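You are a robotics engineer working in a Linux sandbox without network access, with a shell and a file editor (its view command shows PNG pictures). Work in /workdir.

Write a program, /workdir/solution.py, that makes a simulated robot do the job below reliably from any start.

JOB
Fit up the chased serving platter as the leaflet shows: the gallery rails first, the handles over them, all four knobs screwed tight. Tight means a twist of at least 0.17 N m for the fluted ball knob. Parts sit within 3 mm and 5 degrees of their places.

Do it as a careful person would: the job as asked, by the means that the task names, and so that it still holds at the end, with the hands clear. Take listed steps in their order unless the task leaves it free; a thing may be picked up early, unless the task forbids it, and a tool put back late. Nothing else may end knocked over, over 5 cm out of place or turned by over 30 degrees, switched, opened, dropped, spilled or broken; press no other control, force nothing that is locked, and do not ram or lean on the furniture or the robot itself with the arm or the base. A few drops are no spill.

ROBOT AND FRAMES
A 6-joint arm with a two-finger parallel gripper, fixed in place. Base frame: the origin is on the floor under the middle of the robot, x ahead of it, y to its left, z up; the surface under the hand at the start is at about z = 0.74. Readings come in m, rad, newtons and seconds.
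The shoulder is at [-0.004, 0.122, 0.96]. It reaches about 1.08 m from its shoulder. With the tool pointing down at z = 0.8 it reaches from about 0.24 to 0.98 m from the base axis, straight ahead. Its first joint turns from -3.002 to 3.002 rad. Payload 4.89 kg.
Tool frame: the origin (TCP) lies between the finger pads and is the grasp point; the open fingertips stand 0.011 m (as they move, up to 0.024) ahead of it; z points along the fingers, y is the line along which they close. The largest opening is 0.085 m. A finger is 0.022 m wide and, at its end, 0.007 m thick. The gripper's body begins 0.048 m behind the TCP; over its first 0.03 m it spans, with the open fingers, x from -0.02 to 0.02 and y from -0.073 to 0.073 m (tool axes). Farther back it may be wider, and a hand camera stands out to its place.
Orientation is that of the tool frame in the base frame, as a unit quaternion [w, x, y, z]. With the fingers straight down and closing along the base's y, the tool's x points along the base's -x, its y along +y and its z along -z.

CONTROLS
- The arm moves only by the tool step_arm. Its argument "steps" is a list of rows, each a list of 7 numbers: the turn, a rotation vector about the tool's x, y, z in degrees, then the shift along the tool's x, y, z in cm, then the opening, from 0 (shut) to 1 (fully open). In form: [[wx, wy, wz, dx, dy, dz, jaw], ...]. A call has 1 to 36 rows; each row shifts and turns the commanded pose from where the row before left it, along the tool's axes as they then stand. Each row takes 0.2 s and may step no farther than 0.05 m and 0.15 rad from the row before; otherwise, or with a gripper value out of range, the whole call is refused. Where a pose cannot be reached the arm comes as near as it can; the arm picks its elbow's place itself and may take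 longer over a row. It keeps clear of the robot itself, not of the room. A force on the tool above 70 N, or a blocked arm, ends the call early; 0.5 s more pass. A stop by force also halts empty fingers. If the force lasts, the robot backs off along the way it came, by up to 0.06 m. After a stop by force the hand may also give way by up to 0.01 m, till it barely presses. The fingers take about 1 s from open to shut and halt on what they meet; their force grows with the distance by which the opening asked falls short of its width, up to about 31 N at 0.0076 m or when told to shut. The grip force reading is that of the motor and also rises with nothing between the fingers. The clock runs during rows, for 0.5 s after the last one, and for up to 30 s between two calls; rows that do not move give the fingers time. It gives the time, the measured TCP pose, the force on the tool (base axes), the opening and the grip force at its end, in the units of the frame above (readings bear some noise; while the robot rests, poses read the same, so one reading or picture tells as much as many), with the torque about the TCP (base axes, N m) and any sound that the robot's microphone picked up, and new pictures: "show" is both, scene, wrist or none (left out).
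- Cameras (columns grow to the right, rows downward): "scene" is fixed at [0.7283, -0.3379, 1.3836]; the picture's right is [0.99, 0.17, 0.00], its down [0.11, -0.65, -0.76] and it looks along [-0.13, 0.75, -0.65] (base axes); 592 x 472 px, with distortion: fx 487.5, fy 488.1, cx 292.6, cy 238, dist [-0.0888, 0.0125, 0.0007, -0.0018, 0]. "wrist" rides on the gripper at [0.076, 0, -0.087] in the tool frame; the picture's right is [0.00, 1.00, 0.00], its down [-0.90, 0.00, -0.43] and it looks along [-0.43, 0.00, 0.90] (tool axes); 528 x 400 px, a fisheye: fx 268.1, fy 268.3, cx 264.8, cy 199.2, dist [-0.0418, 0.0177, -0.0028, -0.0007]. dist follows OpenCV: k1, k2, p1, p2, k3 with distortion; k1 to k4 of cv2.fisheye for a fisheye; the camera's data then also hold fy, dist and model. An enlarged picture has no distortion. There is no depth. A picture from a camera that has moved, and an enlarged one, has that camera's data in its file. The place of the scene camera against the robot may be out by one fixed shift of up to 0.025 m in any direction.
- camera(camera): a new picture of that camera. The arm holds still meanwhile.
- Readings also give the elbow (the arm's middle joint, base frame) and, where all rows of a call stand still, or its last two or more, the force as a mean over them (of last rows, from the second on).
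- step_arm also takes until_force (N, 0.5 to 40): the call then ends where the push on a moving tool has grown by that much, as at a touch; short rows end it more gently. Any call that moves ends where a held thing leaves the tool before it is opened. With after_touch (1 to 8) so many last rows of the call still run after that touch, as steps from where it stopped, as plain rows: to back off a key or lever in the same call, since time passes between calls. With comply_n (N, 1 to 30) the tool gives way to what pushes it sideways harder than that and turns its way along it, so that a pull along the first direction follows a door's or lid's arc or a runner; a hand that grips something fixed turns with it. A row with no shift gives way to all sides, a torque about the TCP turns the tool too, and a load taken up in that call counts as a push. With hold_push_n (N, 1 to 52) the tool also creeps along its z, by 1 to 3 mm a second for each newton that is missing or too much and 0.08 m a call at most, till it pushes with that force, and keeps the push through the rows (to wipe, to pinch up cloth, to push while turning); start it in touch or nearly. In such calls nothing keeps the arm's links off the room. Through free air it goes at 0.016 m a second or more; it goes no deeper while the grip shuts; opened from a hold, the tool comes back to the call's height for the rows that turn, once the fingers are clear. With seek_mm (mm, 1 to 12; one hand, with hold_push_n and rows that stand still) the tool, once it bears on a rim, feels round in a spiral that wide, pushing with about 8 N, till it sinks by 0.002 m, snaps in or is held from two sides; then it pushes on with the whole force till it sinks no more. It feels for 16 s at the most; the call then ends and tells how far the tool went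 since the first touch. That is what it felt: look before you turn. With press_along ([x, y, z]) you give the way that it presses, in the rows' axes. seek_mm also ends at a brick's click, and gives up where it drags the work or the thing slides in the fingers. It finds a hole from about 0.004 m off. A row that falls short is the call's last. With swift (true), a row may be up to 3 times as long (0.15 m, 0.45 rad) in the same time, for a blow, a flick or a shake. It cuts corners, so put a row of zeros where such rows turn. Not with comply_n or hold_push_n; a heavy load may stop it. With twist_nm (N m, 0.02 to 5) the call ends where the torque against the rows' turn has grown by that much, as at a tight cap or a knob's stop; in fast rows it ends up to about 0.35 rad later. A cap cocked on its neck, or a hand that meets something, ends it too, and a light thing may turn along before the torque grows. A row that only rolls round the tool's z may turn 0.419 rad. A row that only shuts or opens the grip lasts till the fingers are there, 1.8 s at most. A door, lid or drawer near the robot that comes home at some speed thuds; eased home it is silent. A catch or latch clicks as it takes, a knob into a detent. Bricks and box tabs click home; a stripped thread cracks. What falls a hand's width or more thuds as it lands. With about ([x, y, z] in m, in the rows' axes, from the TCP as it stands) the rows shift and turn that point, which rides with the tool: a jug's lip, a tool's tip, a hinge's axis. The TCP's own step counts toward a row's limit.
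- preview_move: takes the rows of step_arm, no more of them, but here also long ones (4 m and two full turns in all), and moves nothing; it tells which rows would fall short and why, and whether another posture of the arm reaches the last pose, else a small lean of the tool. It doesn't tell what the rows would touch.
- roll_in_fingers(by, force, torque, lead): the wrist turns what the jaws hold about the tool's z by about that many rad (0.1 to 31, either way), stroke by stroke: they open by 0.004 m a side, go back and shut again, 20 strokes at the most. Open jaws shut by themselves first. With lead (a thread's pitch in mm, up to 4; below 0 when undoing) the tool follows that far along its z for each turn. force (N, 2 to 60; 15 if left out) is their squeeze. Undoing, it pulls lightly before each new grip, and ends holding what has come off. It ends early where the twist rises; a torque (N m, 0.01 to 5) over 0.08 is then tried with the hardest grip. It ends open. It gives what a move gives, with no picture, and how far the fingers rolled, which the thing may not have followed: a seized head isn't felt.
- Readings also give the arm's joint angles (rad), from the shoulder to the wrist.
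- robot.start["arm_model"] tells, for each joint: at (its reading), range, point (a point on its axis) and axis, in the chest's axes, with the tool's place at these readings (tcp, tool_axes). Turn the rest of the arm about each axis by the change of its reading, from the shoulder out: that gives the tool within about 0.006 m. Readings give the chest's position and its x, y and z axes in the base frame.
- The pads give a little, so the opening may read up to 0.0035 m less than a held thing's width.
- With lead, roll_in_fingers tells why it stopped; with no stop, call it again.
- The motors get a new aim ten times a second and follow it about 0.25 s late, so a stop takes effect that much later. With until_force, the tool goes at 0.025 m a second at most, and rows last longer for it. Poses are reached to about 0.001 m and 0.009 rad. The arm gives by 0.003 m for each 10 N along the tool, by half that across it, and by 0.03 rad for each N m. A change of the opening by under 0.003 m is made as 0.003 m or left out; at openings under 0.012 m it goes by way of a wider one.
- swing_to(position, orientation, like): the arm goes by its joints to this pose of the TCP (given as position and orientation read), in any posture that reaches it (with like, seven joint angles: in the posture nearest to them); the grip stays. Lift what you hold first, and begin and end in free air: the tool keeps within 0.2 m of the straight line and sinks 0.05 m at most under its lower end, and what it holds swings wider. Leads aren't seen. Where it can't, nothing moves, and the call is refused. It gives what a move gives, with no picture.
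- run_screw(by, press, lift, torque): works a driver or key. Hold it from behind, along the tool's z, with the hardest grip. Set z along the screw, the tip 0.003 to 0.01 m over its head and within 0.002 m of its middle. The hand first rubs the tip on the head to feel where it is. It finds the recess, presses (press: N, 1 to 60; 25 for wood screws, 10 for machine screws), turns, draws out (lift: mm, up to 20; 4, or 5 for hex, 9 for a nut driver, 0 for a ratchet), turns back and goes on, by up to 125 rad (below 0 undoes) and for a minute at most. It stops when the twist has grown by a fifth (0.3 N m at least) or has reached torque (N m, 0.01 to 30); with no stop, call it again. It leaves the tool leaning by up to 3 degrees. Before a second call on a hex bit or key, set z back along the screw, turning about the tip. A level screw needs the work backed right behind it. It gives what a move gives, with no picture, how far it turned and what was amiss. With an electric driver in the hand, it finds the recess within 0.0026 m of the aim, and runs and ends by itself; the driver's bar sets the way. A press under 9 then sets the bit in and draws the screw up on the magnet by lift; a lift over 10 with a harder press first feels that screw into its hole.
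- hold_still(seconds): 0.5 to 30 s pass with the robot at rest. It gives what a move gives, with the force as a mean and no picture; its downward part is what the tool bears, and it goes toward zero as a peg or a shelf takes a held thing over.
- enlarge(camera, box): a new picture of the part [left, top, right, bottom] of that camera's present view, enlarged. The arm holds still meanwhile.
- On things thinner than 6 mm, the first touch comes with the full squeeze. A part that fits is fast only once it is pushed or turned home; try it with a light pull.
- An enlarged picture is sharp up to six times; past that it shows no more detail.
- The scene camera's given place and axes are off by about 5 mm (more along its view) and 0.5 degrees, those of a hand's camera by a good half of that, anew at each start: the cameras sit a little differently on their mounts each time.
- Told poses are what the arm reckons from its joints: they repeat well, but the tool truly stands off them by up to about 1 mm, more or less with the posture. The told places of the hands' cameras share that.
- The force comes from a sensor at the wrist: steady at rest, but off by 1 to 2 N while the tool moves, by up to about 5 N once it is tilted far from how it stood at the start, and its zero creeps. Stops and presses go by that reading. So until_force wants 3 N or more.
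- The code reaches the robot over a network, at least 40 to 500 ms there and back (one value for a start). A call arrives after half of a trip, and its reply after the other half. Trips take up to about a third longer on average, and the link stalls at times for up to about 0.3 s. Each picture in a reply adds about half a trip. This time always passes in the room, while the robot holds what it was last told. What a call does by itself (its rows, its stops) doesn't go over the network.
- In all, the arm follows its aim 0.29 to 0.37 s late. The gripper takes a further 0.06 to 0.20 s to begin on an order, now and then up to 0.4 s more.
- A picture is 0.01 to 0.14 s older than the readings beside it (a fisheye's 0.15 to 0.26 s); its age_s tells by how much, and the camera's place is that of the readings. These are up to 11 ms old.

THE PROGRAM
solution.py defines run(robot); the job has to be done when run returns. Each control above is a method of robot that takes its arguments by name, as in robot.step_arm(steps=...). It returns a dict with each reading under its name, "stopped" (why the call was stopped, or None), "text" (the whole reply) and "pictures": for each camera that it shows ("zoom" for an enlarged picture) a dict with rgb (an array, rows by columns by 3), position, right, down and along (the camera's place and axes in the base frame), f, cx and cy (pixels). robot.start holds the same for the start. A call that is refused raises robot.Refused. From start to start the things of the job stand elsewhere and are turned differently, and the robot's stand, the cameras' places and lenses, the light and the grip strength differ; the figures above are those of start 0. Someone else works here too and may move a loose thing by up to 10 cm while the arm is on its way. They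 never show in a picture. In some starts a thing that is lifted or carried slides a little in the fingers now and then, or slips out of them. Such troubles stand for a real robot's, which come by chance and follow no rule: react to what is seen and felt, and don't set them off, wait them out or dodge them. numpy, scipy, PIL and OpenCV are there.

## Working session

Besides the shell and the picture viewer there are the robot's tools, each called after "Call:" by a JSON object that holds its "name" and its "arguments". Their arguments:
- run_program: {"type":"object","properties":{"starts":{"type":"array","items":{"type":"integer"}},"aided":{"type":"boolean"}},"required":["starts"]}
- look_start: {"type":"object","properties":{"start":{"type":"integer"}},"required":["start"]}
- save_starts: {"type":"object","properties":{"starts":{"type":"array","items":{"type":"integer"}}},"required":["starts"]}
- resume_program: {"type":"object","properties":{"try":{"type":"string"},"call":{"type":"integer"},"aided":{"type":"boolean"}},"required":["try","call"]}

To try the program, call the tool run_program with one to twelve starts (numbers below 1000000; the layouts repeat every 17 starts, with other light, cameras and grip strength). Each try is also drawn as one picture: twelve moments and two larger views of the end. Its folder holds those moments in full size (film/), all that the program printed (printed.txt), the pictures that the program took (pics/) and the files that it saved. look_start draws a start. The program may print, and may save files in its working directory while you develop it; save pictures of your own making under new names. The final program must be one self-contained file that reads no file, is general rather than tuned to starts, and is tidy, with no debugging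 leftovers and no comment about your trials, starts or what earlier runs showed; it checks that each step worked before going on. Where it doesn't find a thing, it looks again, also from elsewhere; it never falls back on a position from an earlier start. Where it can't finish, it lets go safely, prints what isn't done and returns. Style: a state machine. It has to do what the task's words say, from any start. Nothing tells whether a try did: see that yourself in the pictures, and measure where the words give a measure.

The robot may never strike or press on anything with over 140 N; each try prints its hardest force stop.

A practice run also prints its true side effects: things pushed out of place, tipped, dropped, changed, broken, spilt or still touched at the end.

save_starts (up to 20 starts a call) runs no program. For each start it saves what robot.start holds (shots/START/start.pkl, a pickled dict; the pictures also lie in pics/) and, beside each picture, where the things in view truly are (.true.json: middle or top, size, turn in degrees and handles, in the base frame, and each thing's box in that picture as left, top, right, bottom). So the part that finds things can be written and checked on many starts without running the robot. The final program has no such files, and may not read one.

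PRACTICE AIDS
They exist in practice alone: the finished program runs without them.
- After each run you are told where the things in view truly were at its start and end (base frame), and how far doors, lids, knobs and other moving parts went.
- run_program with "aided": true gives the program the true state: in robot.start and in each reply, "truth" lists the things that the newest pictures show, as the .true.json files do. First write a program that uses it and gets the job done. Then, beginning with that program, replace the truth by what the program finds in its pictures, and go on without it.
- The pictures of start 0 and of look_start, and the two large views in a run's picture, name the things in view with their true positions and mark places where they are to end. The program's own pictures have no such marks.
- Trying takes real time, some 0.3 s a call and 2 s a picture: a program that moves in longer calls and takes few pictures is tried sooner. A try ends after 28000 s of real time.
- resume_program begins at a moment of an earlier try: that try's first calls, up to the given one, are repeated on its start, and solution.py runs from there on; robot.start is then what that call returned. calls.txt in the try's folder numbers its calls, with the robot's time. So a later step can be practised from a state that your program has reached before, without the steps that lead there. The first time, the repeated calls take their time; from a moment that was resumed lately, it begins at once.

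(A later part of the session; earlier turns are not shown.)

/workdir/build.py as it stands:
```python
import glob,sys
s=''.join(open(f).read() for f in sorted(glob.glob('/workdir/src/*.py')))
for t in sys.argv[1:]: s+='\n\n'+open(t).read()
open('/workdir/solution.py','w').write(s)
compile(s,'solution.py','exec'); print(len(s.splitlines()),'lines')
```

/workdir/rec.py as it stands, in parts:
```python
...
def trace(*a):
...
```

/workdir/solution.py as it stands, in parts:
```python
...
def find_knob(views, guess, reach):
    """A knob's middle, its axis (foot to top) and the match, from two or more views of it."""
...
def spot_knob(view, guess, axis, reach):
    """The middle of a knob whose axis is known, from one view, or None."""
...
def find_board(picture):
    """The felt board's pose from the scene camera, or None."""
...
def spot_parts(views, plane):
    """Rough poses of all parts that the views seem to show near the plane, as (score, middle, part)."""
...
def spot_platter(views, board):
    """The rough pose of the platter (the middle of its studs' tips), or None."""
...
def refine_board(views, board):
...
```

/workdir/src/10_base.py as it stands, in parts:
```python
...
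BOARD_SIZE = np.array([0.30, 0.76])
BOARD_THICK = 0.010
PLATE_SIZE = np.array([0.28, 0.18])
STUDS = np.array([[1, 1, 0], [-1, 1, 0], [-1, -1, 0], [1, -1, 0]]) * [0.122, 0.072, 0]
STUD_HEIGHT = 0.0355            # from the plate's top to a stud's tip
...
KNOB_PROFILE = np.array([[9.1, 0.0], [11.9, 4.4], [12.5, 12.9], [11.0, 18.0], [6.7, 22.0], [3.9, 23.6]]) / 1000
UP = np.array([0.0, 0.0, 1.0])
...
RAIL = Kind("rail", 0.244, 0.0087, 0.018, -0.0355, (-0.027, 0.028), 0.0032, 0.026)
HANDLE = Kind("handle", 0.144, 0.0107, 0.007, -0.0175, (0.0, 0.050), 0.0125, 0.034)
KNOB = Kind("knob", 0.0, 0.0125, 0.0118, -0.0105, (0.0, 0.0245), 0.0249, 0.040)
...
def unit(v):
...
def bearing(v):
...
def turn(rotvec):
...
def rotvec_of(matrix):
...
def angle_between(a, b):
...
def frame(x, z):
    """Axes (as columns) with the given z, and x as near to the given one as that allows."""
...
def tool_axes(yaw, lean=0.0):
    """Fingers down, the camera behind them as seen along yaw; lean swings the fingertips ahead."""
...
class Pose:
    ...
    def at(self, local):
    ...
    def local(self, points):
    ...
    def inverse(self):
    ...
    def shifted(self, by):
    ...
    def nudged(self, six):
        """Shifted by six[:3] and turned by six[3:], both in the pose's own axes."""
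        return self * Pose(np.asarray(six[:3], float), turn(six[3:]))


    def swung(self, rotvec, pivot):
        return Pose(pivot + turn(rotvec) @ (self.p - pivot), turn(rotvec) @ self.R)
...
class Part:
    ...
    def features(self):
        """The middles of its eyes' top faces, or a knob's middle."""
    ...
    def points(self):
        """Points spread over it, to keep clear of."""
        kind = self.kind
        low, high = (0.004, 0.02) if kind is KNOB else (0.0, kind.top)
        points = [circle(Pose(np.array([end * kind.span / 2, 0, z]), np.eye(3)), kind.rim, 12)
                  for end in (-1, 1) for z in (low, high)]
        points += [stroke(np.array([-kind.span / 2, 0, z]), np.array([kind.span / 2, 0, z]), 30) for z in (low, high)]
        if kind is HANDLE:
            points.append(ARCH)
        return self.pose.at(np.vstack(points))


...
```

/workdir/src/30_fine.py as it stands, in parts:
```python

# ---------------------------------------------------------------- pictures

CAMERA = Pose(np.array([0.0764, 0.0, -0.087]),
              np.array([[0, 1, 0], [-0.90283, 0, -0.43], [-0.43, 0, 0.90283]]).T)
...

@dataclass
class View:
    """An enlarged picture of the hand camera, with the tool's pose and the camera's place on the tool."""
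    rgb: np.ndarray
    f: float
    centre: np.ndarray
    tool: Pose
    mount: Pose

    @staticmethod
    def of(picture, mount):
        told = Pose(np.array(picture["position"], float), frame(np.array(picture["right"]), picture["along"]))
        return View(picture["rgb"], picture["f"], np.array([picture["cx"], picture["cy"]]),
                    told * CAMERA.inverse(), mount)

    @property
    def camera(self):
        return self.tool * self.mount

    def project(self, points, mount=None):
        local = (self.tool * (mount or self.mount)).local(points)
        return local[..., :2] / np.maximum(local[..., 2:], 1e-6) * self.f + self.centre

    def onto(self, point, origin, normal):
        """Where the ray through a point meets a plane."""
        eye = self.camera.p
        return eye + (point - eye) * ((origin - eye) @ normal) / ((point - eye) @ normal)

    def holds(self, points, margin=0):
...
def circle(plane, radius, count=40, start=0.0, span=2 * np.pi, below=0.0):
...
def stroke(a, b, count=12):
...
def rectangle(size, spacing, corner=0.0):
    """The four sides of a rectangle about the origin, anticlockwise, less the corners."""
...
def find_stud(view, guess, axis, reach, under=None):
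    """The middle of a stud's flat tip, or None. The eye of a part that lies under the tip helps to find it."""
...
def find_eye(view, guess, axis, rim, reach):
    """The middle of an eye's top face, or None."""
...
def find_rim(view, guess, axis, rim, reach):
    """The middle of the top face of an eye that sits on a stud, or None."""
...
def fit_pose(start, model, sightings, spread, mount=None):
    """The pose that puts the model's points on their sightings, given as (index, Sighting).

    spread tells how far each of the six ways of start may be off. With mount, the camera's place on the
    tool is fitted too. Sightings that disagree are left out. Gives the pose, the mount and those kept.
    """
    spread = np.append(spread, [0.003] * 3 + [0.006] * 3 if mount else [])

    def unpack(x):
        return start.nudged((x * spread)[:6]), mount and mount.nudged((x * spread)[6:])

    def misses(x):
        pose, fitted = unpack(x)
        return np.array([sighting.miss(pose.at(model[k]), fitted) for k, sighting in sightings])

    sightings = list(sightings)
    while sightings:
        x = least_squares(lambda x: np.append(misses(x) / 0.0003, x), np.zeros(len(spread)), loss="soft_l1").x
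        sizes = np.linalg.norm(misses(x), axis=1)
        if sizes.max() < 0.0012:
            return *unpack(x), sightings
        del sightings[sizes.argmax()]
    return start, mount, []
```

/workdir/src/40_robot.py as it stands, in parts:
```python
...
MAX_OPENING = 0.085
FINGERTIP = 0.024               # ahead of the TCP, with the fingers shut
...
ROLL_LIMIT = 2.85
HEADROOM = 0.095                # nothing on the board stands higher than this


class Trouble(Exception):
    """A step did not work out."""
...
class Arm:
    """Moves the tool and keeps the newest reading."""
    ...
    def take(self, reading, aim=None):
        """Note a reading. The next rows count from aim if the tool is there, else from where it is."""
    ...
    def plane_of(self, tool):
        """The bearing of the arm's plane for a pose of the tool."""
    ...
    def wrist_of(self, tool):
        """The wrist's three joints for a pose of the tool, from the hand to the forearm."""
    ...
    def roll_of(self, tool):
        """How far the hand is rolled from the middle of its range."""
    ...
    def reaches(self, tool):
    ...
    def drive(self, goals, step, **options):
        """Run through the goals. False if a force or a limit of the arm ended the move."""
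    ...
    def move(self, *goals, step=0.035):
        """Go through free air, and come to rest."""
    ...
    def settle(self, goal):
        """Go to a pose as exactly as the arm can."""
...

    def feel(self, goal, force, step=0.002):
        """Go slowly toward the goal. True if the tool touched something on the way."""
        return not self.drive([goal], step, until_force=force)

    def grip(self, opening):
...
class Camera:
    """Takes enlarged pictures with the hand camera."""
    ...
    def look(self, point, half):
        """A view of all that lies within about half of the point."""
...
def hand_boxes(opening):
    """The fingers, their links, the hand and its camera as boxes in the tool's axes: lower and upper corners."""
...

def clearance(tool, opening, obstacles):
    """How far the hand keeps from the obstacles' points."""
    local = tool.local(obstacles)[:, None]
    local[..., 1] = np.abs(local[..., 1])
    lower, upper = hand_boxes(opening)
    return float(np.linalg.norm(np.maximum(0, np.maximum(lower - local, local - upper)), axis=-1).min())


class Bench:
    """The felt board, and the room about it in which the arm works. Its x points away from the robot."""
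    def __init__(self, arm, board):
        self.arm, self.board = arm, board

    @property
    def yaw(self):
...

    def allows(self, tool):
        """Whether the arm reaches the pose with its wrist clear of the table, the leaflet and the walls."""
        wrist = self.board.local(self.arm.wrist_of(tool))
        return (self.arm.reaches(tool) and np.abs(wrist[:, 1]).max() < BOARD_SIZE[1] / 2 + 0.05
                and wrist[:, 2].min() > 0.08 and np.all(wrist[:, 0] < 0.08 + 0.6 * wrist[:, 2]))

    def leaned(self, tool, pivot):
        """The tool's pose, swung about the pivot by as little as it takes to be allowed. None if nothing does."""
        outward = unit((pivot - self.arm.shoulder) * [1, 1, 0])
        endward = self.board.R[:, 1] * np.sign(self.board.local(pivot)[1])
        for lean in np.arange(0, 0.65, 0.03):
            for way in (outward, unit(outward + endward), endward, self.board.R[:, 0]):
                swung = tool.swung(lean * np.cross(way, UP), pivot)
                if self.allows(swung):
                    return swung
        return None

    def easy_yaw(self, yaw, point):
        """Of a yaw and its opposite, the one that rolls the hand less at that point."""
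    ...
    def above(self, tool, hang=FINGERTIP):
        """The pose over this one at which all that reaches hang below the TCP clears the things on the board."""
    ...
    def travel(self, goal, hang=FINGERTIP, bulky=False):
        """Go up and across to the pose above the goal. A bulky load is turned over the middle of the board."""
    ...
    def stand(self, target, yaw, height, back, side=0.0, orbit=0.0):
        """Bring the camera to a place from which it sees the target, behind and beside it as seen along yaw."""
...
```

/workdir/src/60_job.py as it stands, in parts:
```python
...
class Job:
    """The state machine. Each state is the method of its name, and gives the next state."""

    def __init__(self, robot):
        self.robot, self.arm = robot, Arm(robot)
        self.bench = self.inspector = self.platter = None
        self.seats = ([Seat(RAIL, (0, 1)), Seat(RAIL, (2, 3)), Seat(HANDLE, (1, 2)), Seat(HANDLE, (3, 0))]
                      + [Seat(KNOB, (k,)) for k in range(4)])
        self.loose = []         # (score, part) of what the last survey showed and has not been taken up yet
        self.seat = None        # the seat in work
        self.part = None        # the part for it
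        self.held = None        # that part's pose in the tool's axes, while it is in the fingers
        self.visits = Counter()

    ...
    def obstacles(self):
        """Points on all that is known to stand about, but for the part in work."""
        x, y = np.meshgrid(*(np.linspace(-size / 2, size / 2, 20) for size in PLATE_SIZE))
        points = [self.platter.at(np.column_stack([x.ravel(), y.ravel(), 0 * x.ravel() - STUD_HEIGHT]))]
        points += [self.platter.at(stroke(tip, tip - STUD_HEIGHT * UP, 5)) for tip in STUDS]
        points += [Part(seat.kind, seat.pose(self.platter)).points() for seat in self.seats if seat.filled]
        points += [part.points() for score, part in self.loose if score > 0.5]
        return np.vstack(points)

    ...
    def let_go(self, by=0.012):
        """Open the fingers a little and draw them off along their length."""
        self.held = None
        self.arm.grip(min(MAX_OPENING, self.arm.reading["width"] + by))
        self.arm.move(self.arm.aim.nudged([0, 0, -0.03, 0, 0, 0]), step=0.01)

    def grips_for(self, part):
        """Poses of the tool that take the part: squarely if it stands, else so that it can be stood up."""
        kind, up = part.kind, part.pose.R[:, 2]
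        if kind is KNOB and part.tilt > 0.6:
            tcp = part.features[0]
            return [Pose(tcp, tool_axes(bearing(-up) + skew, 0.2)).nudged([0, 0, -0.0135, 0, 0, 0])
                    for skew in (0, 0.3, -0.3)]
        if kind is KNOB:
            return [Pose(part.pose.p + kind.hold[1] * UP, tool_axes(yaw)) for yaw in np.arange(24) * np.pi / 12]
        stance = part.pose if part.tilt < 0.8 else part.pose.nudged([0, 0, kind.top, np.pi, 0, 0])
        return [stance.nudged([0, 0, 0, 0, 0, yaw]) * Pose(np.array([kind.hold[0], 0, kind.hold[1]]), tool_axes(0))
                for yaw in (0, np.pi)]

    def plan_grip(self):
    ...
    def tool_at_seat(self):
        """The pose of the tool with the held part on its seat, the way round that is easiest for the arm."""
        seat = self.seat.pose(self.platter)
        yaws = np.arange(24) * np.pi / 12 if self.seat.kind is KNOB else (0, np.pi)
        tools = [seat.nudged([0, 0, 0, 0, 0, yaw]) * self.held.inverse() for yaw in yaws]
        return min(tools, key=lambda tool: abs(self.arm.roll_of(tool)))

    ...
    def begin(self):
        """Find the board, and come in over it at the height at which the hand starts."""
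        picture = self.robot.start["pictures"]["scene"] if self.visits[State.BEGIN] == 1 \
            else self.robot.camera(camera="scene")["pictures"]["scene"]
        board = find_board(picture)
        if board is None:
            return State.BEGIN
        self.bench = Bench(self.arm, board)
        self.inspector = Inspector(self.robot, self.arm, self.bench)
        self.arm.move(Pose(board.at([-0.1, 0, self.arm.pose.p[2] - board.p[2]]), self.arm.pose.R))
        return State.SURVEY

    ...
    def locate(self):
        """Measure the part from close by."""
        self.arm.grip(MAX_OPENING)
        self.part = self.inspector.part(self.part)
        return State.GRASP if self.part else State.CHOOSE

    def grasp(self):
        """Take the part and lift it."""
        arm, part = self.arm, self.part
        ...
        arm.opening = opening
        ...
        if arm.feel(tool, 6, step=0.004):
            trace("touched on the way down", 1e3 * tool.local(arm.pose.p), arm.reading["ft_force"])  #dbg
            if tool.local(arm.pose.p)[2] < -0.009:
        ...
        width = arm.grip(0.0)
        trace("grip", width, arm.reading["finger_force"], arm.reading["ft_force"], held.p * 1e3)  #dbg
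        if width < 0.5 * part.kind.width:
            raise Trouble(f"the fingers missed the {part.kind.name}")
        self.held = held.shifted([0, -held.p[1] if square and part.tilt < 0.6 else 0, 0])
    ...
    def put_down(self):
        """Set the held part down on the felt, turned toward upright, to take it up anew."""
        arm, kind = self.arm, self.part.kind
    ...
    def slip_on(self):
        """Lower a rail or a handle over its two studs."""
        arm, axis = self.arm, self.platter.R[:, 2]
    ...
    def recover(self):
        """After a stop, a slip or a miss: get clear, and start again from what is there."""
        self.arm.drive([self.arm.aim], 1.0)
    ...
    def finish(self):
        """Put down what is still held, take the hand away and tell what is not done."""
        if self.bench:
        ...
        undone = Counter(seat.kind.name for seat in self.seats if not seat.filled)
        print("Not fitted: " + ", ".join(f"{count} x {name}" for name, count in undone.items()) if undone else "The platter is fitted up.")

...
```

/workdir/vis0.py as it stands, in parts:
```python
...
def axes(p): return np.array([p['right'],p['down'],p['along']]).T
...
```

View /workdir/tmp/a.png

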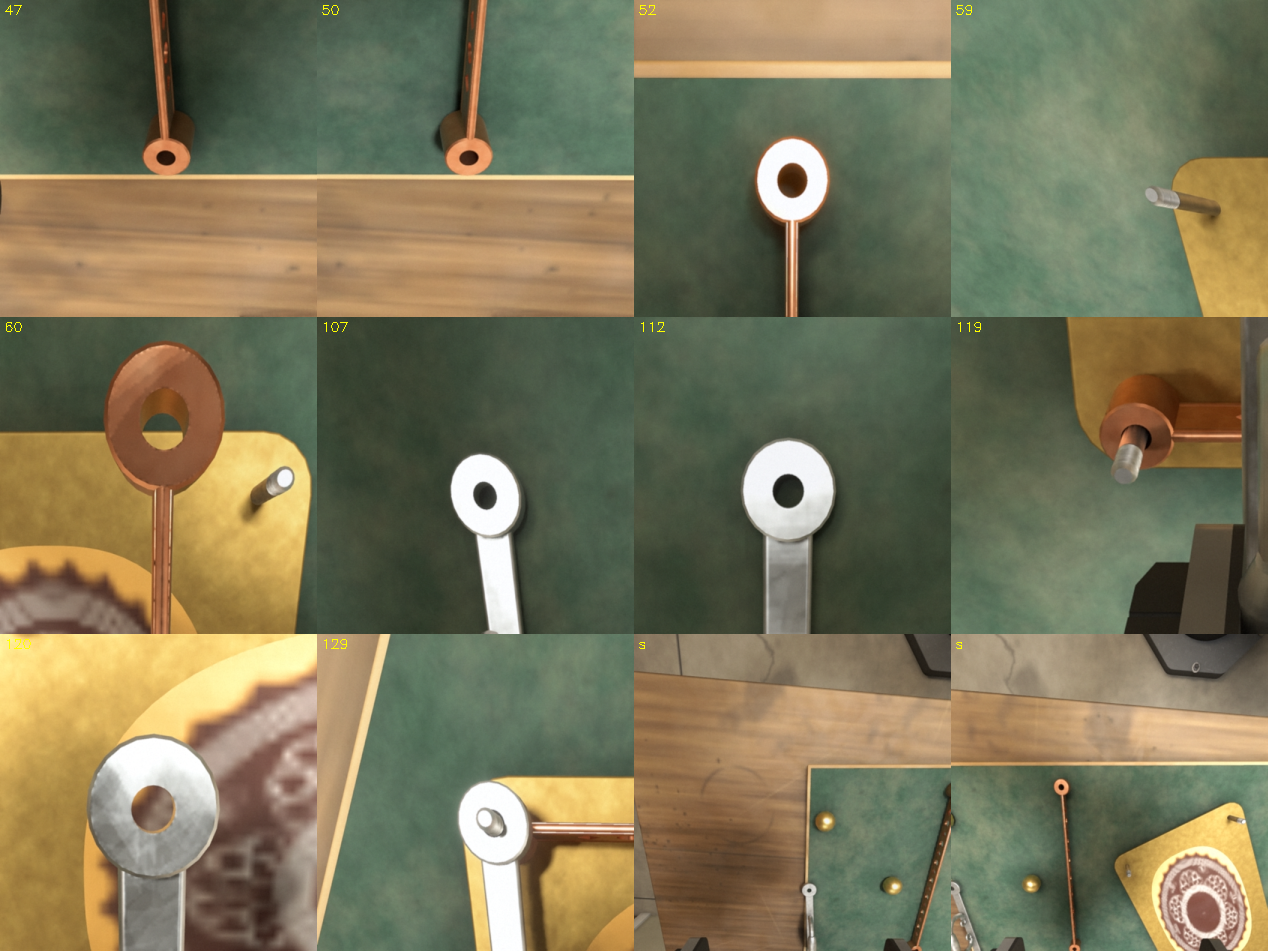

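```bash
cd /workdir && cp -r src tmp/src_v1 && python3 - <<'E'
p='src/10_base.py'; s=open(p).read()
s=s.replace('''turn(six[3:]))


    def swung''','''turn(six[3:]))

    def swung''')
s=s.replace('''    @property
    def tilt(self):''','''    @property
    def model(self):
        return self.pose.local(self.features)

    @property
    def tilt(self):''')
s=s.replace('''        low, high = (0.004, 0.02) if kind is KNOB else (0.0, kind.top)
        points = [circle(Pose(np.array([end * kind.span / 2, 0, z]), np.eye(3)), kind.rim, 12)
                  for end in (-1, 1) for z in (low, high)]
        points += [stroke(np.array([-kind.span / 2, 0, z]), np.array([kind.span / 2, 0, z]), 30) for z in (low, high)]
''','''        if kind is KNOB:
            return np.vstack([circle(self.pose, radius, 12, below=-height) for radius, height in KNOB_PROFILE])
        ends = [np.array([[-0.5, 0, 0], [0.5, 0, 0]]) * kind.span + height * UP for height in (0.0, kind.top)]
        points = [circle(Pose(end, np.eye(3)), kind.rim, 12) for pair in ends for end in pair]
        points += [stroke(*pair, 30) for pair in ends]
''')
s+='''

@dataclass
class Seat:
    """Where a part belongs, in the platter's axes, and on which studs."""
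    kind: Kind
    studs: tuple
    filled: bool = False

    def part(self, platter):
        """The part as it lies once it is fitted."""
        tips = STUDS[list(self.studs)]
        along = tips[-1] - tips[0] if self.kind.span else np.array([1.0, 0, 0])
        return Part(self.kind, platter * Pose(tips.mean(0) + self.kind.seat * UP, frame(along, UP)))
'''
open(p,'w').write(s)

p='src/40_robot.py'; s=open(p).read()
s=s.replace('''    def allows(self, tool):
        """Whether the arm reaches the pose with its wrist clear of the table, the leaflet and the walls."""
        wrist = self.board.local(self.arm.wrist_of(tool))
        return (self.arm.reaches(tool) and np.abs(wrist[:, 1]).max() < BOARD_SIZE[1] / 2 + 0.05
                and wrist[:, 2].min() > 0.08 and np.all(wrist[:, 0] < 0.08 + 0.6 * wrist[:, 2]))

    def leaned(self, tool, pivot):
''','''    def make_room(self, points):
        """Things stand at these points, so the leaflet begins behind them."""
        self.back = max(self.back, self.board.local(points)[:, 0].max() + 0.015)

    def allows(self, tool, opening=None):
        """Whether the arm reaches the pose with its hand and wrist clear of the table, the leaflet and the walls."""
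        wrist = self.board.local(self.arm.wrist_of(tool))
        hand = self.board.local(tool.at(hand_corners(opening or self.arm.opening)))
        return (self.arm.reaches(tool) and np.abs(wrist[:, 1]).max() < BOARD_SIZE[1] / 2 + 0.05
                and wrist[:, 2].min() > 0.08 and np.all(wrist[:, 0] < 0.08 + 0.6 * wrist[:, 2])
                and np.all(hand[:, 0] < self.back + LEAFLET_SLOPE * (hand[:, 2] + BOARD_THICK)))

    def leaned(self, tool, pivot, opening=None):
''')
s=s.replace("if self.allows(swung):","if self.allows(swung, opening):")
s=s.replace('''        self.arm, self.board = arm, board
''','''        self.arm, self.board = arm, board
        self.back = BOARD_SIZE[0] / 2 + 0.04        # the leaflet's foot lies no nearer than this
''')
s=s.replace('''HEADROOM = 0.095                # nothing on the board stands higher than this
''','''HEADROOM = 0.095                # nothing on the board stands higher than this
LEAFLET_SLOPE = 0.45            # how far the leaflet leans back for its height, at the least
''')
s=s.replace('''def clearance(tool''','''def hand_corners(opening):
    lower, upper = hand_boxes(opening)
    return np.vstack([np.column_stack([x[:, 0], side * upper[:, 1], z[:, 2]])
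                      for x in (lower, upper) for side in (-1, 1) for z in (lower, upper)])


def clearance(tool''')
s=s.replace('''    def feel(self, goal, force, step=0.002):
        """Go slowly toward the goal. True if the tool touched something on the way."""
        return not self.drive([goal], step, until_force=force)
''','''    def feel(self, goal, force, step=0.004):
        """Go slowly toward the goal. True if the tool touched something on the way."""
        return not self.drive([goal], step, until_force=force)

    def roll(self, **options):
        """Turn what is between the fingers, stroke by stroke. Gives how far, and why it stopped early."""
        self.take(self.robot.roll_in_fingers(**options))
        self.opening = self.reading["width"]
        return abs(float(self.reading["fingers rolled"])), self.reading["stopped"] or ""
''')
open(p,'w').write(s)
E
cat > src/50_inspect.py <<'E'


# ---------------------------------------------------------------- finding and measuring

ANYHOW = (0.03, 0.03, 0.02, 0.1, 0.1, 0.3)      # how far a pose may be off: shifts, then turns
BARELY = (0.002, 0.002, 0.0002, 0.001, 0.001, 0.004)
ENDWISE = (0.03, 0.03, 0.02, 1e-4, 0.2, 0.3)    # two eyes do not tell how a bar is rolled


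class Inspector:
    """Takes the hand camera to where it can see, and makes poses of what it sees."""

    def __init__(self, robot, arm, bench):
        self.arm, self.bench, self.camera = arm, bench, Camera(robot, arm)
        self.surveys = 0
        self.stud_views = []    # (stud, view) from the newest measurement of the platter

    def survey(self):
        """Look the whole work place over, each time from other places. Gives the platter's and the parts' rough poses."""
        rows, columns = (((-0.11, 0.13), np.linspace(-0.39, 0.39, 4)),
                         ((-0.13, 0.06, 0.24), np.linspace(-0.48, 0.48, 5)))[self.surveys % 2]
        views = []
        for k, row in enumerate(rows):
            for column in columns[::(-1) ** k]:
                target = self.bench.board.at([row, column, 0])
                if self.bench.stand(target, self.bench.yaw, 0.33, 0.04):
                    views.append(self.camera.look(target, 0.17))
        self.surveys += 1
        board = self.bench.board = refine_board(views, self.bench.board)
        found = spot_parts(views, board.shifted(0.01 * UP))
        return spot_platter(views, board), [(score, part) for score, middle, part in found if board.local(middle)[0] < 0.3]

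    def platter(self, guess, tops, swing):
        """The platter's exact pose, or None if it is not there. tops tells for some studs what is uppermost on them.

        The first time, more views are taken, and they also tell how the camera sits on the hand.
        """
        first = self.camera.mount is CAMERA
        model = STUDS + np.outer([tops.get(k) is KNOB for k in range(4)], UP) * (KNOB.seat + KNOB.top)
        yaw = self.arm.plane_of(Pose(guess.p, tool_axes(0)))
        self.stud_views = []
        for roll, orbit in [(swing, 0.3), (swing, -0.3)] + first * [(2.1, 0), (0, 0), (-2.1, 0)]:
            if self.bench.stand(guess.p, yaw + roll, 0.3, 0.055, orbit=orbit):
                self.stud_views += [(k, self.camera.look(guess.at(model[k]), 0.034)) for k in range(4)]
        views = [(k, view) for k, view in self.stud_views if k in tops]
        pose = guess
        for reach in (0.016, 0.003):
            points, axis = pose.at(model), pose.R[:, 2]
            seen = [(k, spot_knob(view, points[k], axis, reach) if tops[k] is KNOB
                     else find_stud(view, points[k], axis, reach, tops[k])) for k, view in views]
            pose, mount, kept = fit_pose(pose, model, seen, ANYHOW, CAMERA if first else None)
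            for _, view in self.stud_views:
                view.mount = mount or view.mount
        trace("platter", len(kept), len(views), pose.p, np.degrees(pose.R[:2, 2]), np.degrees(bearing(pose.R[:, 0])), mount and 1e3 * (mount.p - CAMERA.p))  #dbg
        if len(kept) < max(5, 0.6 * len(views)) or len({k for k, _ in kept}) < 3:
            return None
        self.camera.mount = mount or self.camera.mount
        return pose

    def on_seat(self, seat, platter):
        """How far each eye of a part, or a knob, is off its seat, in the platter's axes. None if no part shows there."""
        part, axis = seat.part(platter), platter.R[:, 2]
        seen = [(n, spot_knob(view, point + 0.003 * axis, axis, 0.007) if seat.kind is KNOB
                 else find_rim(view, point, axis, seat.kind.rim, 0.005))
                for n, point in enumerate(part.features) for k, view in self.stud_views if k == seat.studs[n]]
        pose, _, kept = fit_pose(part.pose, part.model, seen, ENDWISE)
        offsets = (pose.at(part.model) - part.features) @ platter.R
        trace("on seat", len(kept), [s and round(s.score, 2) for _, s in seen], np.round(1e3 * offsets, 1).tolist())  #dbg
        return offsets if len(kept) >= 2 * len(seat.studs) else None

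    def platter_from_here(self, platter, tops):
        """The platter's pose, trued up by the studs named in tops. None if they are not where they were."""
        tips = platter.at(STUDS)
        seen = [(k, find_stud(self.camera.look(tips[k], 0.022), tips[k], platter.R[:, 2], 0.004, under))
                for k, under in tops.items()]
        pose, _, kept = fit_pose(platter, STUDS, seen, BARELY)
        trace("check", len(kept), len(tops), [s and round(s.score, 2) for _, s in seen], 1e3 * (pose.p - platter.p), np.degrees(rotvec_of(platter.R.T @ pose.R)))  #dbg
        return pose if len(kept) == len(tops) and pose.near(platter, 0.0025, 0.02) else None

    def part(self, guess):
        """A part's exact pose, or None if it is not about where it is thought to be."""
        return self.knob(guess) if guess.kind is KNOB else self.bar(guess)

    def bar(self, guess):
        kind, middle = guess.kind, guess.features.mean(0)
        yaw = self.bench.easy_yaw(bearing(guess.pose.R[:, 0]), middle)
        start = Part(kind, Pose(middle - kind.top * UP, frame(guess.pose.R[:, 0], UP)))
        seen = [(k, find_eye(self.camera.look(eye, 0.03), eye, UP, kind.rim, 0.016)) for side in (0.05, -0.05)
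                if self.bench.stand(middle, yaw, 0.12 + 0.6 * kind.span, kind.span / 2 - 0.03, side)
                for k, eye in enumerate(start.features)]
        pose, _, kept = fit_pose(start.pose, start.model, seen, ENDWISE)
        trace(kind.name, len(kept), [s and (round(s.score, 2), round(s.sunk, 2)) for _, s in seen], pose.p, 1e3 * (pose.p - start.pose.p))  #dbg
        if len(kept) < 3:
            return None
        if kind is RAIL and np.mean([sighting.sunk for _, sighting in kept]) > 0.075:
            pose = pose.nudged([0, 0, kind.top, np.pi, 0, 0])
        return Part(kind, pose)

    def knob(self, guess):
        middle = guess.features[0]
        yaw = self.arm.plane_of(Pose(middle, tool_axes(0)))
        views = [self.camera.look(middle, 0.032) for back, side in ((0.07, 0.06), (-0.01, 0), (0.07, -0.06))
                 if self.bench.stand(middle, yaw, 0.2, back, side)]
        if len(views) < 2:
            return None
        middle, axis, score = find_knob(views, middle, 0.016)
        trace("knob", round(score, 2), middle, axis, 1e3 * (middle - guess.features[0]))  #dbg
        if score < 0.35:
            return None
        axis = UP if angle_between(axis, UP) < 0.6 else axis
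        return Part(KNOB, Pose(middle - KNOB.top * axis, frame(np.array([0.6, 0.8, 0.01]), axis)))

    def glimpse(self, part, reach):
        """How far a knob, or the eye of a bar nearest the camera, shows from where it should be, in the tool's axes.

        One view does not tell its distance, so it is taken to lie as far along the tool as it should. None if not seen.
        """
        point = max(part.features, key=lambda feature: self.arm.pose.local(feature)[0])
        view, axis = self.camera.look(point, part.kind.rim + reach), part.pose.R[:, 2]
        if part.kind is KNOB:
            sighting = spot_knob(view, point, axis, reach)
        else:
            sighting = find_eye(view, point, axis * np.sign(axis[2]), part.kind.rim, reach)
        trace("glimpse", sighting and (round(sighting.score, 2), (1e3 * (view.tool.local(view.onto(sighting.point, point, view.tool.R[:, 2])) - self.arm.pose.local(point))).round(2).tolist()[:2], round(1e3 * (view.tool.local(sighting.point) - self.arm.pose.local(point))[2], 1)), self.arm.reading["width"])  #dbg
        return sighting and view.tool.local(view.onto(sighting.point, point, view.tool.R[:, 2])) - self.arm.pose.local(point)
E
cat > src/60_plan.py <<'E'


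# ---------------------------------------------------------------- planning grips and resting places

@dataclass
class Grip:
    tool: Pose
    opening: float
    square: bool                # whether the part then lies in the fingers as it has to for fitting


def grips_for(part):
    """Poses of the tool that take the part, each with its cost: squarely if it stands, else so that it can be stood up."""
    kind, up = part.kind, part.pose.R[:, 2]
    if kind is KNOB and part.tilt > 0.6:
        return [(Pose(part.features[0], tool_axes(bearing(-up) + skew, 0.2)).nudged([0, 0, -0.0135, 0, 0, 0]), 0.01 * abs(skew))
                for skew in (0, 0.3, -0.3)]
    if kind is KNOB:
        return [(Pose(part.pose.p + kind.hold[1] * UP, tool_axes(yaw)), 0.0) for yaw in np.arange(24) * np.pi / 12]
    stance = part.pose if part.tilt < 0.8 else part.pose.nudged([0, 0, kind.top, np.pi, 0, 0])
    return [(stance.nudged([0, 0, 0, 0, 0, yaw]) * Pose(np.array([kind.hold[0], 0, kind.hold[1]]), tool_axes(0)), 0.0)
            for yaw in (0, np.pi)]


def plan_grip(bench, part, obstacles):
    """The grip that takes the part with the most room, the least lean and the least roll."""
    on_felt = part.points()[:, 2].min() > bench.board.p[2] - 0.004
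    if not on_felt:
        obstacles = np.vstack([obstacles] + [bench.board.at(line) for inset in (0, 0.02, 0.04)
                                             for line in rectangle(BOARD_SIZE - inset, 0.008)])
    options = []
    for wanted, cost in grips_for(part):
        for opening in (part.kind.opening, part.kind.width + 0.009):
            tool = bench.leaned(wanted, wanted.at([0, 0, 0.012]), opening)
            if tool:
                lean = angle_between(tool.R[:, 2], wanted.R[:, 2])
                merit = min(0.008, clearance(tool, opening, obstacles)) + 0.1 * opening - 0.02 * lean - cost
                square = lean < 1e-3 and part.tilt < 0.6 and (on_felt or part.kind is not KNOB)
                options.append((merit - 0.0003 * abs(bench.arm.roll_of(tool)), Grip(tool, opening, square)))
    if not options:
        raise Trouble(f"a {part.kind.name} is out of reach")
    return max(options, key=lambda option: option[0])[1]


def plan_rest(bench, kind, held, obstacles):
    """A pose of the tool that sets the held part down on free felt, as upright as the hand can turn it."""
    arm, board, up = bench.arm, bench.board, held.R[:, 2]
    way = unit(np.array([0, 1, 0]) if up[2] > 0.9 else up * [1, 1, 0] + 1e-9)
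    tilt = min(angle_between(up, -UP), 0.35 if way[0] < -0.4 else 1.08 if kind is KNOB else 0.96)
    level = Pose(np.zeros(3), tool_axes(0) @ turn(tilt * np.cross(-UP, way)).T)
    points = Part(kind, level * held).points()
    level = level.shifted(-np.append(points[:, :2].mean(0), points[:, 2].min()))
    points += level.p
    ground = cKDTree(obstacles[:, :2])
    options = []
    for yaw in np.arange(24) * np.pi / 12:
        for x in np.linspace(-0.1, 0.1, 5):
            for y in np.linspace(-0.33, 0.33, 23):
                spot = board * Pose(np.array([x, y, 0]), turn(yaw * UP))
                edge = (BOARD_SIZE / 2 - np.abs(board.local(spot.at(points))[:, :2])).min()
                room = min(3 * edge, ground.query(spot.at(points[::4])[:, :2])[0].min() - 0.01)
                tool, over = spot * level, Pose(spot.p + 0.2 * UP, tool_axes(bench.yaw))
                if room > 0.005 and arm.reaches(over) and bench.allows(tool, kind.opening):
                    room = min(0.05, room, 2 * clearance(tool, kind.opening, obstacles))
                    options.append((room - 0.02 * np.linalg.norm(tool.p - arm.pose.p) - 0.002 * abs(arm.roll_of(tool)), tool))
    if not options:
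        raise Trouble("there is no free place on the felt")
    return max(options, key=lambda option: option[0])[1]
E
rm src/60_job.py; cat > src/70_job.py <<'E'


# ---------------------------------------------------------------- the job

TIGHT = 0.27                    # N m with which the knobs are pulled up
PITCH = 0.00125                 # how far a knob travels in one turn
LEAD_IN = 0.003                 # how far a knob drops over its stud before the thread takes
PATIENCE = 14                   # how often a state may be entered for one seat


class State(Enum):
    BEGIN = auto()
    SURVEY = auto()
    INSPECT = auto()
    CHOOSE = auto()
    LOCATE = auto()
    GRASP = auto()
    PUT_DOWN = auto()
    ALIGN = auto()
    SLIP_ON = auto()
    START_THREAD = auto()
    SCREW = auto()
    UNSCREW = auto()
    RECOVER = auto()
    FINISH = auto()


class Job:
    """The state machine. Each state is the method of its name, and gives the next state."""

    def __init__(self, robot):
        self.robot, self.arm = robot, Arm(robot)
        self.bench = self.inspector = self.platter = None
        self.seats = ([Seat(RAIL, (0, 1)), Seat(RAIL, (2, 3)), Seat(HANDLE, (1, 2)), Seat(HANDLE, (3, 0))]
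                      + [Seat(KNOB, (k,)) for k in range(4)])
        self.loose = []         # (score, part) of what the last survey showed and has not been taken up yet
        self.seat = None        # the seat in work
        self.part = None        # the part for it
        self.held = None        # that part's pose in the tool's axes, while it is in the fingers
        self.taken = None       # how it showed there just after the fingers had shut
        self.tight = False      # whether the knob on the seat in work has taken the full twist
        self.stale = True       # whether things may have moved since the last survey
        self.trouble = None
        self.visits = Counter()

    def run(self):
        state = State.BEGIN
        while state is not State.FINISH and self.visits[state] < PATIENCE:
            self.visits[state] += 1
            trace("==", state.name, self.arm.reading["clock"], len(self.robot.log))  #dbg
            if self.arm.reading["clock"] > LIMIT: break  #dbg
            try:
                state = getattr(self, state.name.lower())()
            except (Trouble, self.robot.Refused) as trouble:
                trace("TROUBLE", trouble, self.arm.pose.p)  #dbg
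                self.trouble, state = trouble, State.RECOVER
        self.finish()

    # ------------------------------------------------------------ helpers

    @property
    def hang(self):
        """How far the fingers, or what they hold, reach below the TCP."""
        return max(FINGERTIP, np.linalg.norm(self.held.p[1:])) if self.held else FINGERTIP

    def holding(self):
        return self.held is not None and self.arm.reading["width"] > 0.5 * self.part.kind.width

    def tops(self):
        """For each stud, the kind of the uppermost part that is fitted on it."""
        tops = dict.fromkeys(range(4))
        tops.update({k: seat.kind for seat in self.seats if seat.filled for k in seat.studs})
        return tops

    def fitted(self):
        return [seat.part(self.platter) for seat in self.seats if seat.filled]

    def obstacles(self):
        """Points on all that is known to stand about, but for the part in work."""
        x, y = np.meshgrid(*(np.linspace(-size / 2, size / 2, 20) for size in PLATE_SIZE))
        points = [self.platter.at(np.column_stack([x.ravel(), y.ravel(), 0 * x.ravel() - STUD_HEIGHT]))]
        points += [self.platter.at(stroke(tip, tip - STUD_HEIGHT * UP, 5)) for tip in STUDS]
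        points += [part.points() for part in self.fitted() + [part for score, part in self.loose if score > 0.5]]
        return np.vstack(points)

    def overhang(self, seat):
        """How far the platter's feet under a seat stand out over the board's edge."""
        feet = self.bench.board.local(self.platter.at(STUDS[list(seat.studs)]))[:, :2]
        return (np.abs(feet) - BOARD_SIZE / 2).max()

    def tool_at_seat(self):
        """The pose of the tool with the held part on its seat, the way round that is easiest for the arm."""
        seat = self.seat.part(self.platter).pose
        yaws = np.arange(24) * np.pi / 12 if self.seat.kind is KNOB else (0, np.pi)
        tools = [seat.nudged([0, 0, 0, 0, 0, yaw]) * self.held.inverse() for yaw in yaws]
        return min(tools, key=lambda tool: abs(self.arm.roll_of(tool)))

    def depth(self):
        """How far the held part's foot is below the studs' tips."""
        return -self.platter.local(self.arm.pose.at(self.held.p))[2]

    def back_off(self):
        """Draw the held part up off the studs, to try again."""
        if self.arm.feel(self.arm.aim.shifted((self.depth() + 0.01) * self.platter.R[:, 2]), 8):
            self.let_go()
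            raise Trouble(f"the {self.seat.kind.name} does not come off the studs")
        return State.ALIGN if self.visits[State.ALIGN] % 2 else State.PUT_DOWN

    def let_go(self, by=0.012):
        """Open the fingers a little and draw them off along their length."""
        self.held = None
        self.arm.grip(min(MAX_OPENING, self.arm.reading["width"] + by))
        self.arm.move(self.arm.aim.nudged([0, 0, -0.03, 0, 0, 0]), step=0.01)

    def clear_view(self):
        """Lift the empty hand and open it wide, so that the camera sees between the fingers."""
        self.arm.move(self.bench.above(self.arm.aim))
        self.arm.grip(MAX_OPENING)

    def reach_round_knob(self, offset):
        """Bring the open fingers down round the knob that sits on the seat in work, offset from its place."""
        self.part = self.seat.part(self.platter.shifted(self.platter.R @ offset))
        self.held = Pose(np.array([0, 0, KNOB.hold[1]]), tool_axes(0))
        tool = self.tool_at_seat().shifted(offset[2] * self.platter.R[:, 2])
        self.held, self.arm.opening = None, KNOB.width + 0.011
        self.bench.travel(tool)
        if self.arm.feel(tool, 5):
            raise Trouble("the fingers do not get round the knob")

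    # ------------------------------------------------------------ states

    def begin(self):
        """Find the board, and come in over it at the height at which the hand starts."""
        reading = self.robot.start if self.visits[State.BEGIN] == 1 else self.robot.camera(camera="scene")
        board = find_board(reading["pictures"]["scene"])
        if board is None:
            return State.BEGIN
        self.bench = Bench(self.arm, board)
        self.inspector = Inspector(self.robot, self.arm, self.bench)
        self.arm.move(Pose(board.at([-0.1, 0, self.arm.pose.p[2] - board.p[2]]), self.arm.pose.R))
        return State.SURVEY

    def survey(self):
        """Find the platter and the loose parts, roughly."""
        self.clear_view()
        platter, self.loose = self.inspector.survey()
        trace([(p.kind.name[0], round(s, 2), p.pose.p[:2].round(3).tolist()) for s, p in self.loose])  #dbg
        if platter is None:
            return State.SURVEY
        flipped = self.platter and platter.R[:, 0] @ self.platter.R[:, 0] < 0
        self.platter = platter.nudged([0, 0, 0, 0, 0, np.pi if flipped else 0])
        self.stale = False
        return State.INSPECT

    def inspect(self):
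        """Measure the platter, and see whether the seat in work holds its part as it should."""
        seat, tops = self.seat, self.tops()
        if seat and seat.kind is KNOB:
            del tops[seat.studs[0]]
        elif seat:
            tops.update(dict.fromkeys(seat.studs, seat.kind))
        self.clear_view()
        platter = self.inspector.platter(self.platter, tops, (-0.7, 0.0, 0.7)[self.visits[State.INSPECT] % 3])
        if platter is None:
            return State.SURVEY
        self.platter = platter
        self.bench.make_room(platter.at(np.vstack(rectangle(PLATE_SIZE, 1))))
        offsets = seat and self.inspector.on_seat(seat, platter)
        if offsets is None or np.abs(offsets[:, :2]).max() > 0.0025:
            return State.SURVEY if self.stale else State.CHOOSE
        home = np.abs(offsets[:, 2]).max() < 0.0025
        if seat.kind is KNOB and not (home and self.tight):
            self.reach_round_knob(offsets[0] * UP)
            return State.UNSCREW if self.tight else State.SCREW
        if not home:
            return State.SURVEY if self.stale else State.CHOOSE
        seat.filled, self.seat, self.tight, self.stale = True, None, False, False
        self.visits.clear()
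        return State.CHOOSE

    def choose(self):
        """Take the next empty seat in the leaflet's order, and the likeliest part for it.

        Of like seats, the one that is best borne by the board comes first, so that the platter does not tip.
        """
        empty = [seat for seat in self.seats if not seat.filled]
        if not empty:
            return State.FINISH
        self.seat = self.seat or min((seat for seat in empty if seat.kind is empty[0].kind), key=self.overhang)
        self.loose = [(score, part) for score, part in self.loose
                      if not any(other.kind is part.kind and np.linalg.norm((other.pose.p - part.pose.p)[:2]) < 0.025
                                 for other in self.fitted())]
        fitting = [k for k, (_, part) in enumerate(self.loose) if part.kind is self.seat.kind]
        if not fitting:
            return State.SURVEY
        self.part = self.loose.pop(max(fitting, key=lambda k: self.loose[k][0]))[1]
        return State.LOCATE

    def locate(self):
        """Measure the part from close by."""
        self.clear_view()
        self.part = self.inspector.part(self.part)
        if self.part is None:
            return State.CHOOSE
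        self.bench.make_room(self.part.points())
        return State.GRASP

    def grasp(self):
        """Take the part and lift it."""
        arm, part = self.arm, self.part
        grip = plan_grip(self.bench, part, self.obstacles())
        arm.opening = grip.opening
        self.bench.travel(grip.tool)
        moved = self.inspector.glimpse(part, 0.008)
        if moved is None or np.linalg.norm(moved) > 0.0025:
            return State.LOCATE
        arm.move(grip.tool.nudged([0, 0, -0.045, 0, 0, 0]))
        if arm.feel(grip.tool, 6):
            trace("touched on the way down", 1e3 * grip.tool.local(arm.pose.p), arm.reading["ft_force"])  #dbg
            if grip.tool.local(arm.pose.p)[2] < -0.009:
                return State.LOCATE
            arm.move(arm.aim.nudged([0, 0, -0.0015, 0, 0, 0]))
        held = arm.pose.inverse() * part.pose
        width = arm.grip(0.0)
        trace("grip", width, arm.reading["finger_force"], arm.reading["ft_force"], held.p * 1e3, grip.square, round(np.degrees(angle_between(grip.tool.R[:, 2], -UP))))  #dbg
        self.held = held.shifted([0, -held.p[1] if grip.square else 0, 0])
        if not self.holding():
            raise Trouble(f"the fingers missed the {part.kind.name}")
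        self.taken = self.inspector.glimpse(Part(part.kind, arm.pose * self.held), 0.006) if grip.square else None
        if arm.feel(arm.aim.shifted(0.02 * UP), 10):
            self.let_go()
            raise Trouble(f"the {part.kind.name} does not come up")
        return State.PUT_DOWN if self.taken is None else State.ALIGN

    def put_down(self):
        """Set the held part down on the felt, turned toward upright, to take it up anew."""
        arm, kind = self.arm, self.part.kind
        tool = plan_rest(self.bench, kind, self.held, self.obstacles())
        trace("rest", 1e3 * self.bench.board.local(tool.p), tool.R[:, 2], arm.roll_of(tool))  #dbg
        self.bench.travel(tool, self.hang, kind is not KNOB)
        touched = arm.feel(tool.shifted(-0.004 * UP), 4)
        trace("down", touched, 1e3 * (arm.pose.p - tool.p), arm.reading["ft_force"])  #dbg
        pose = arm.pose * self.held
        self.let_go(0.008)
        self.part = Part(kind, Pose(pose.p, frame(pose.R[:, 0] + 0.01, UP)))
        return State.SURVEY if self.stale else State.LOCATE

    def align(self):
        """Carry the part over its seat, measure both again, and bring it down to just over the studs."""
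        arm, kind = self.arm, self.seat.kind
        tool = self.tool_at_seat()
        near = max(self.seat.studs, key=lambda k: tool.local(self.platter.at(STUDS[k]))[0])
        studs, aside = [near], np.zeros(3)
        if kind is not KNOB:
            aside = np.array([-0.05 if kind is HANDLE else 0, 0.035 * np.sign(tool.local(self.platter.p)[1]), 0])
            studs = self.seat.studs if kind is HANDLE else [near, 3 - near]
        self.bench.travel(tool.shifted(tool.R @ aside), self.hang, kind is not KNOB)
        platter = self.inspector.platter_from_here(self.platter, {k: self.tops()[k] for k in studs})
        shows = self.inspector.glimpse(Part(kind, arm.pose * self.held), 0.008)
        if platter is None or shows is None or np.linalg.norm(shows - self.taken) > 0.001:
            self.stale = platter is None
            return State.PUT_DOWN
        correction = shows * [1, 0, 0]
        self.platter, self.held, self.taken = platter, self.held.shifted(correction), shows - correction
        entry = self.tool_at_seat().shifted((0.005 - kind.seat) * platter.R[:, 2])
        arm.move(self.bench.above(entry, self.hang))
        if arm.feel(entry, 6):
            raise Trouble("something is in the way over the studs")
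        arm.settle(entry)
        trace("entry", 1e3 * (arm.pose.p - entry.p), np.degrees(rotvec_of(entry.R.T @ arm.pose.R)), arm.reading["ft_force"])  #dbg
        return State.START_THREAD if kind is KNOB else State.SLIP_ON

    def slip_on(self):
        """Lower a rail or a handle over its two studs."""
        arm, full = self.arm, -self.seat.kind.seat
        for _ in range(3):
            touched = arm.feel(arm.aim.shifted((self.depth() - full) * self.platter.R[:, 2]), 7, step=0.002)
            trace("slip", touched, 1e3 * (full - self.depth()), arm.reading["ft_force"], arm.reading["moment"])  #dbg
            if not self.holding():
                raise Trouble(f"the {self.seat.kind.name} slipped")
            if self.depth() > full - 0.003:
                break
        if self.depth() < 0.6 * full:
            return self.back_off()
        self.let_go()
        self.stale = True
        return State.INSPECT

    def start_thread(self):
        """Set the knob on its stud, give it a first turn without letting go, and try it with a light pull."""
        arm, axis = self.arm, self.platter.R[:, 2]
        free = arm.reading["ft_force"] @ axis
        touched = arm.feel(arm.aim.shifted(-0.011 * axis), 3.5, step=0.001)
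        trace("knob on", touched, 1e3 * self.depth(), arm.reading["ft_force"])  #dbg
        if not self.holding():
            raise Trouble("the knob slipped")
        if self.depth() < LEAD_IN / 2:
            return self.back_off()
        arm.drive([arm.aim.nudged([0, 0, PITCH / 3, 0, 0, 2 * np.pi / 3])], 1.0, twist_nm=0.15)
        trace("first turn", 1e3 * self.depth(), arm.reading["stopped"], arm.reading["ft_force"], arm.reading["moment"])  #dbg
        turned = arm.aim
        arm.drive([turned.shifted(0.002 * axis)] * 3, 1.0)
        pull = free - arm.reading["ft_force"] @ axis
        trace("pull", pull, 1e3 * self.depth(), arm.reading["ft_force"], arm.reading.get("mean force"))  #dbg
        if pull < -100:
            return self.back_off()
        arm.move(turned)
        self.part = Part(KNOB, arm.pose * self.held)
        return State.SCREW

    def screw(self):
        """Turn the knob till it is tight."""
        arm, axis = self.arm, self.platter.R[:, 2]
        self.held, self.stale = None, True
        start, rolled, why = arm.aim, 0.0, ""
        way = self.platter.local(self.part.pose.p)[2] - KNOB.seat
        while not why and rolled < 10 * 2 * np.pi:
            arm.settle(start.shifted(-axis * min(rolled / (2 * np.pi) * PITCH, way + 0.001)))
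            more, why = arm.roll(by=7.0, force=15, torque=TIGHT, lead=1000 * PITCH)
            rolled += more
            trace("roll", round(rolled, 1), arm.reading["strokes"], 1e3 * start.local(arm.pose.p), round(np.degrees(angle_between(arm.pose.R[:, 2], -axis)), 1), round(arm.roll_of(arm.pose), 2), why)  #dbg
        self.tight = "rose to the torque" in why
        self.let_go(0.003)
        return State.INSPECT

    def unscrew(self):
        """Take off a knob that has gone tight too high up."""
        arm, self.tight = self.arm, False
        for _ in range(4):
            more, why = arm.roll(by=-14.0, force=15, torque=2 * TIGHT, lead=-1000 * PITCH)
            trace("undo", more, why, arm.reading["width"], arm.reading["finger_force"])  #dbg
            if arm.reading["width"] < KNOB.width + 0.002:
                arm.grip(0.0)
                self.held = Pose(np.array([0, 0, KNOB.hold[1]]), tool_axes(0))
                self.back_off()
                return State.PUT_DOWN
        raise Trouble("a knob is stuck on its stud")

    def recover(self):
        """After a stop, a slip or a miss: get clear, and start again from what is there."""
        self.stale = True
        self.arm.drive([self.arm.aim], 1.0)
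        if self.holding():
            return State.PUT_DOWN
        self.let_go()
        return State.SURVEY

    def finish(self):
        """Put down what is still held, take the hand away and tell what is not done."""
        for step in (self.free_hand, self.withdraw):
            try:
                step()
            except (Trouble, self.robot.Refused) as trouble:
                self.trouble = trouble
        undone = Counter(seat.kind.name for seat in self.seats if not seat.filled)
        if undone:
            print("Not fitted:", ", ".join(f"{count} x {name}" for name, count in undone.items()))
            print("Last trouble:", self.trouble or "something was not found, or did not go on")
        else:
            print("The platter is fitted up.")

    def free_hand(self):
        if self.holding():
            self.put_down()

    def withdraw(self):
        if self.bench:
            self.bench.travel(Pose(self.bench.board.at([-0.1, 0, 0.25]), tool_axes(self.bench.yaw)), self.hang)


def run(robot):
    Job(robot).run()
E
python3 - <<'E'
p='/workdir/src/30_fine.py'; s=open(p).read()
s=s.replace('''given as (index, Sighting).''','''given as (index, Sighting or None).''')
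s=s.replace("    sightings = list(sightings)\n","    sightings = [entry for entry in sightings if entry[1]]\n")
open(p,'w').write(s)
p='/workdir/rec.py'; s=open(p).read()
s+="LIMIT=1900\n"
open(p,'w').write(s)
p='/workdir/build.py'
open(p,'w').write('''import glob,sys
s=''.join(open(f).read() for f in sorted(glob.glob('/workdir/src/*.py')))
if len(sys.argv)==1:
    s=''.join(l for l in s.splitlines(True) if not l.rstrip().endswith('#dbg'))
    s=s.replace('touched = arm.feel','arm.feel')
for t in sys.argv[1:]: s+='\\n\\n'+open(t).read()
open('/workdir/solution.py','w').write(s)
compile(s,'solution.py','exec'); print(len(s.splitlines()),'lines')
''')
E
python3 build.py rec.py; python3 -m pyflakes solution.py 2>&1 | head
```

```text
1382 lines
python3.13: No module named pyflakes
```

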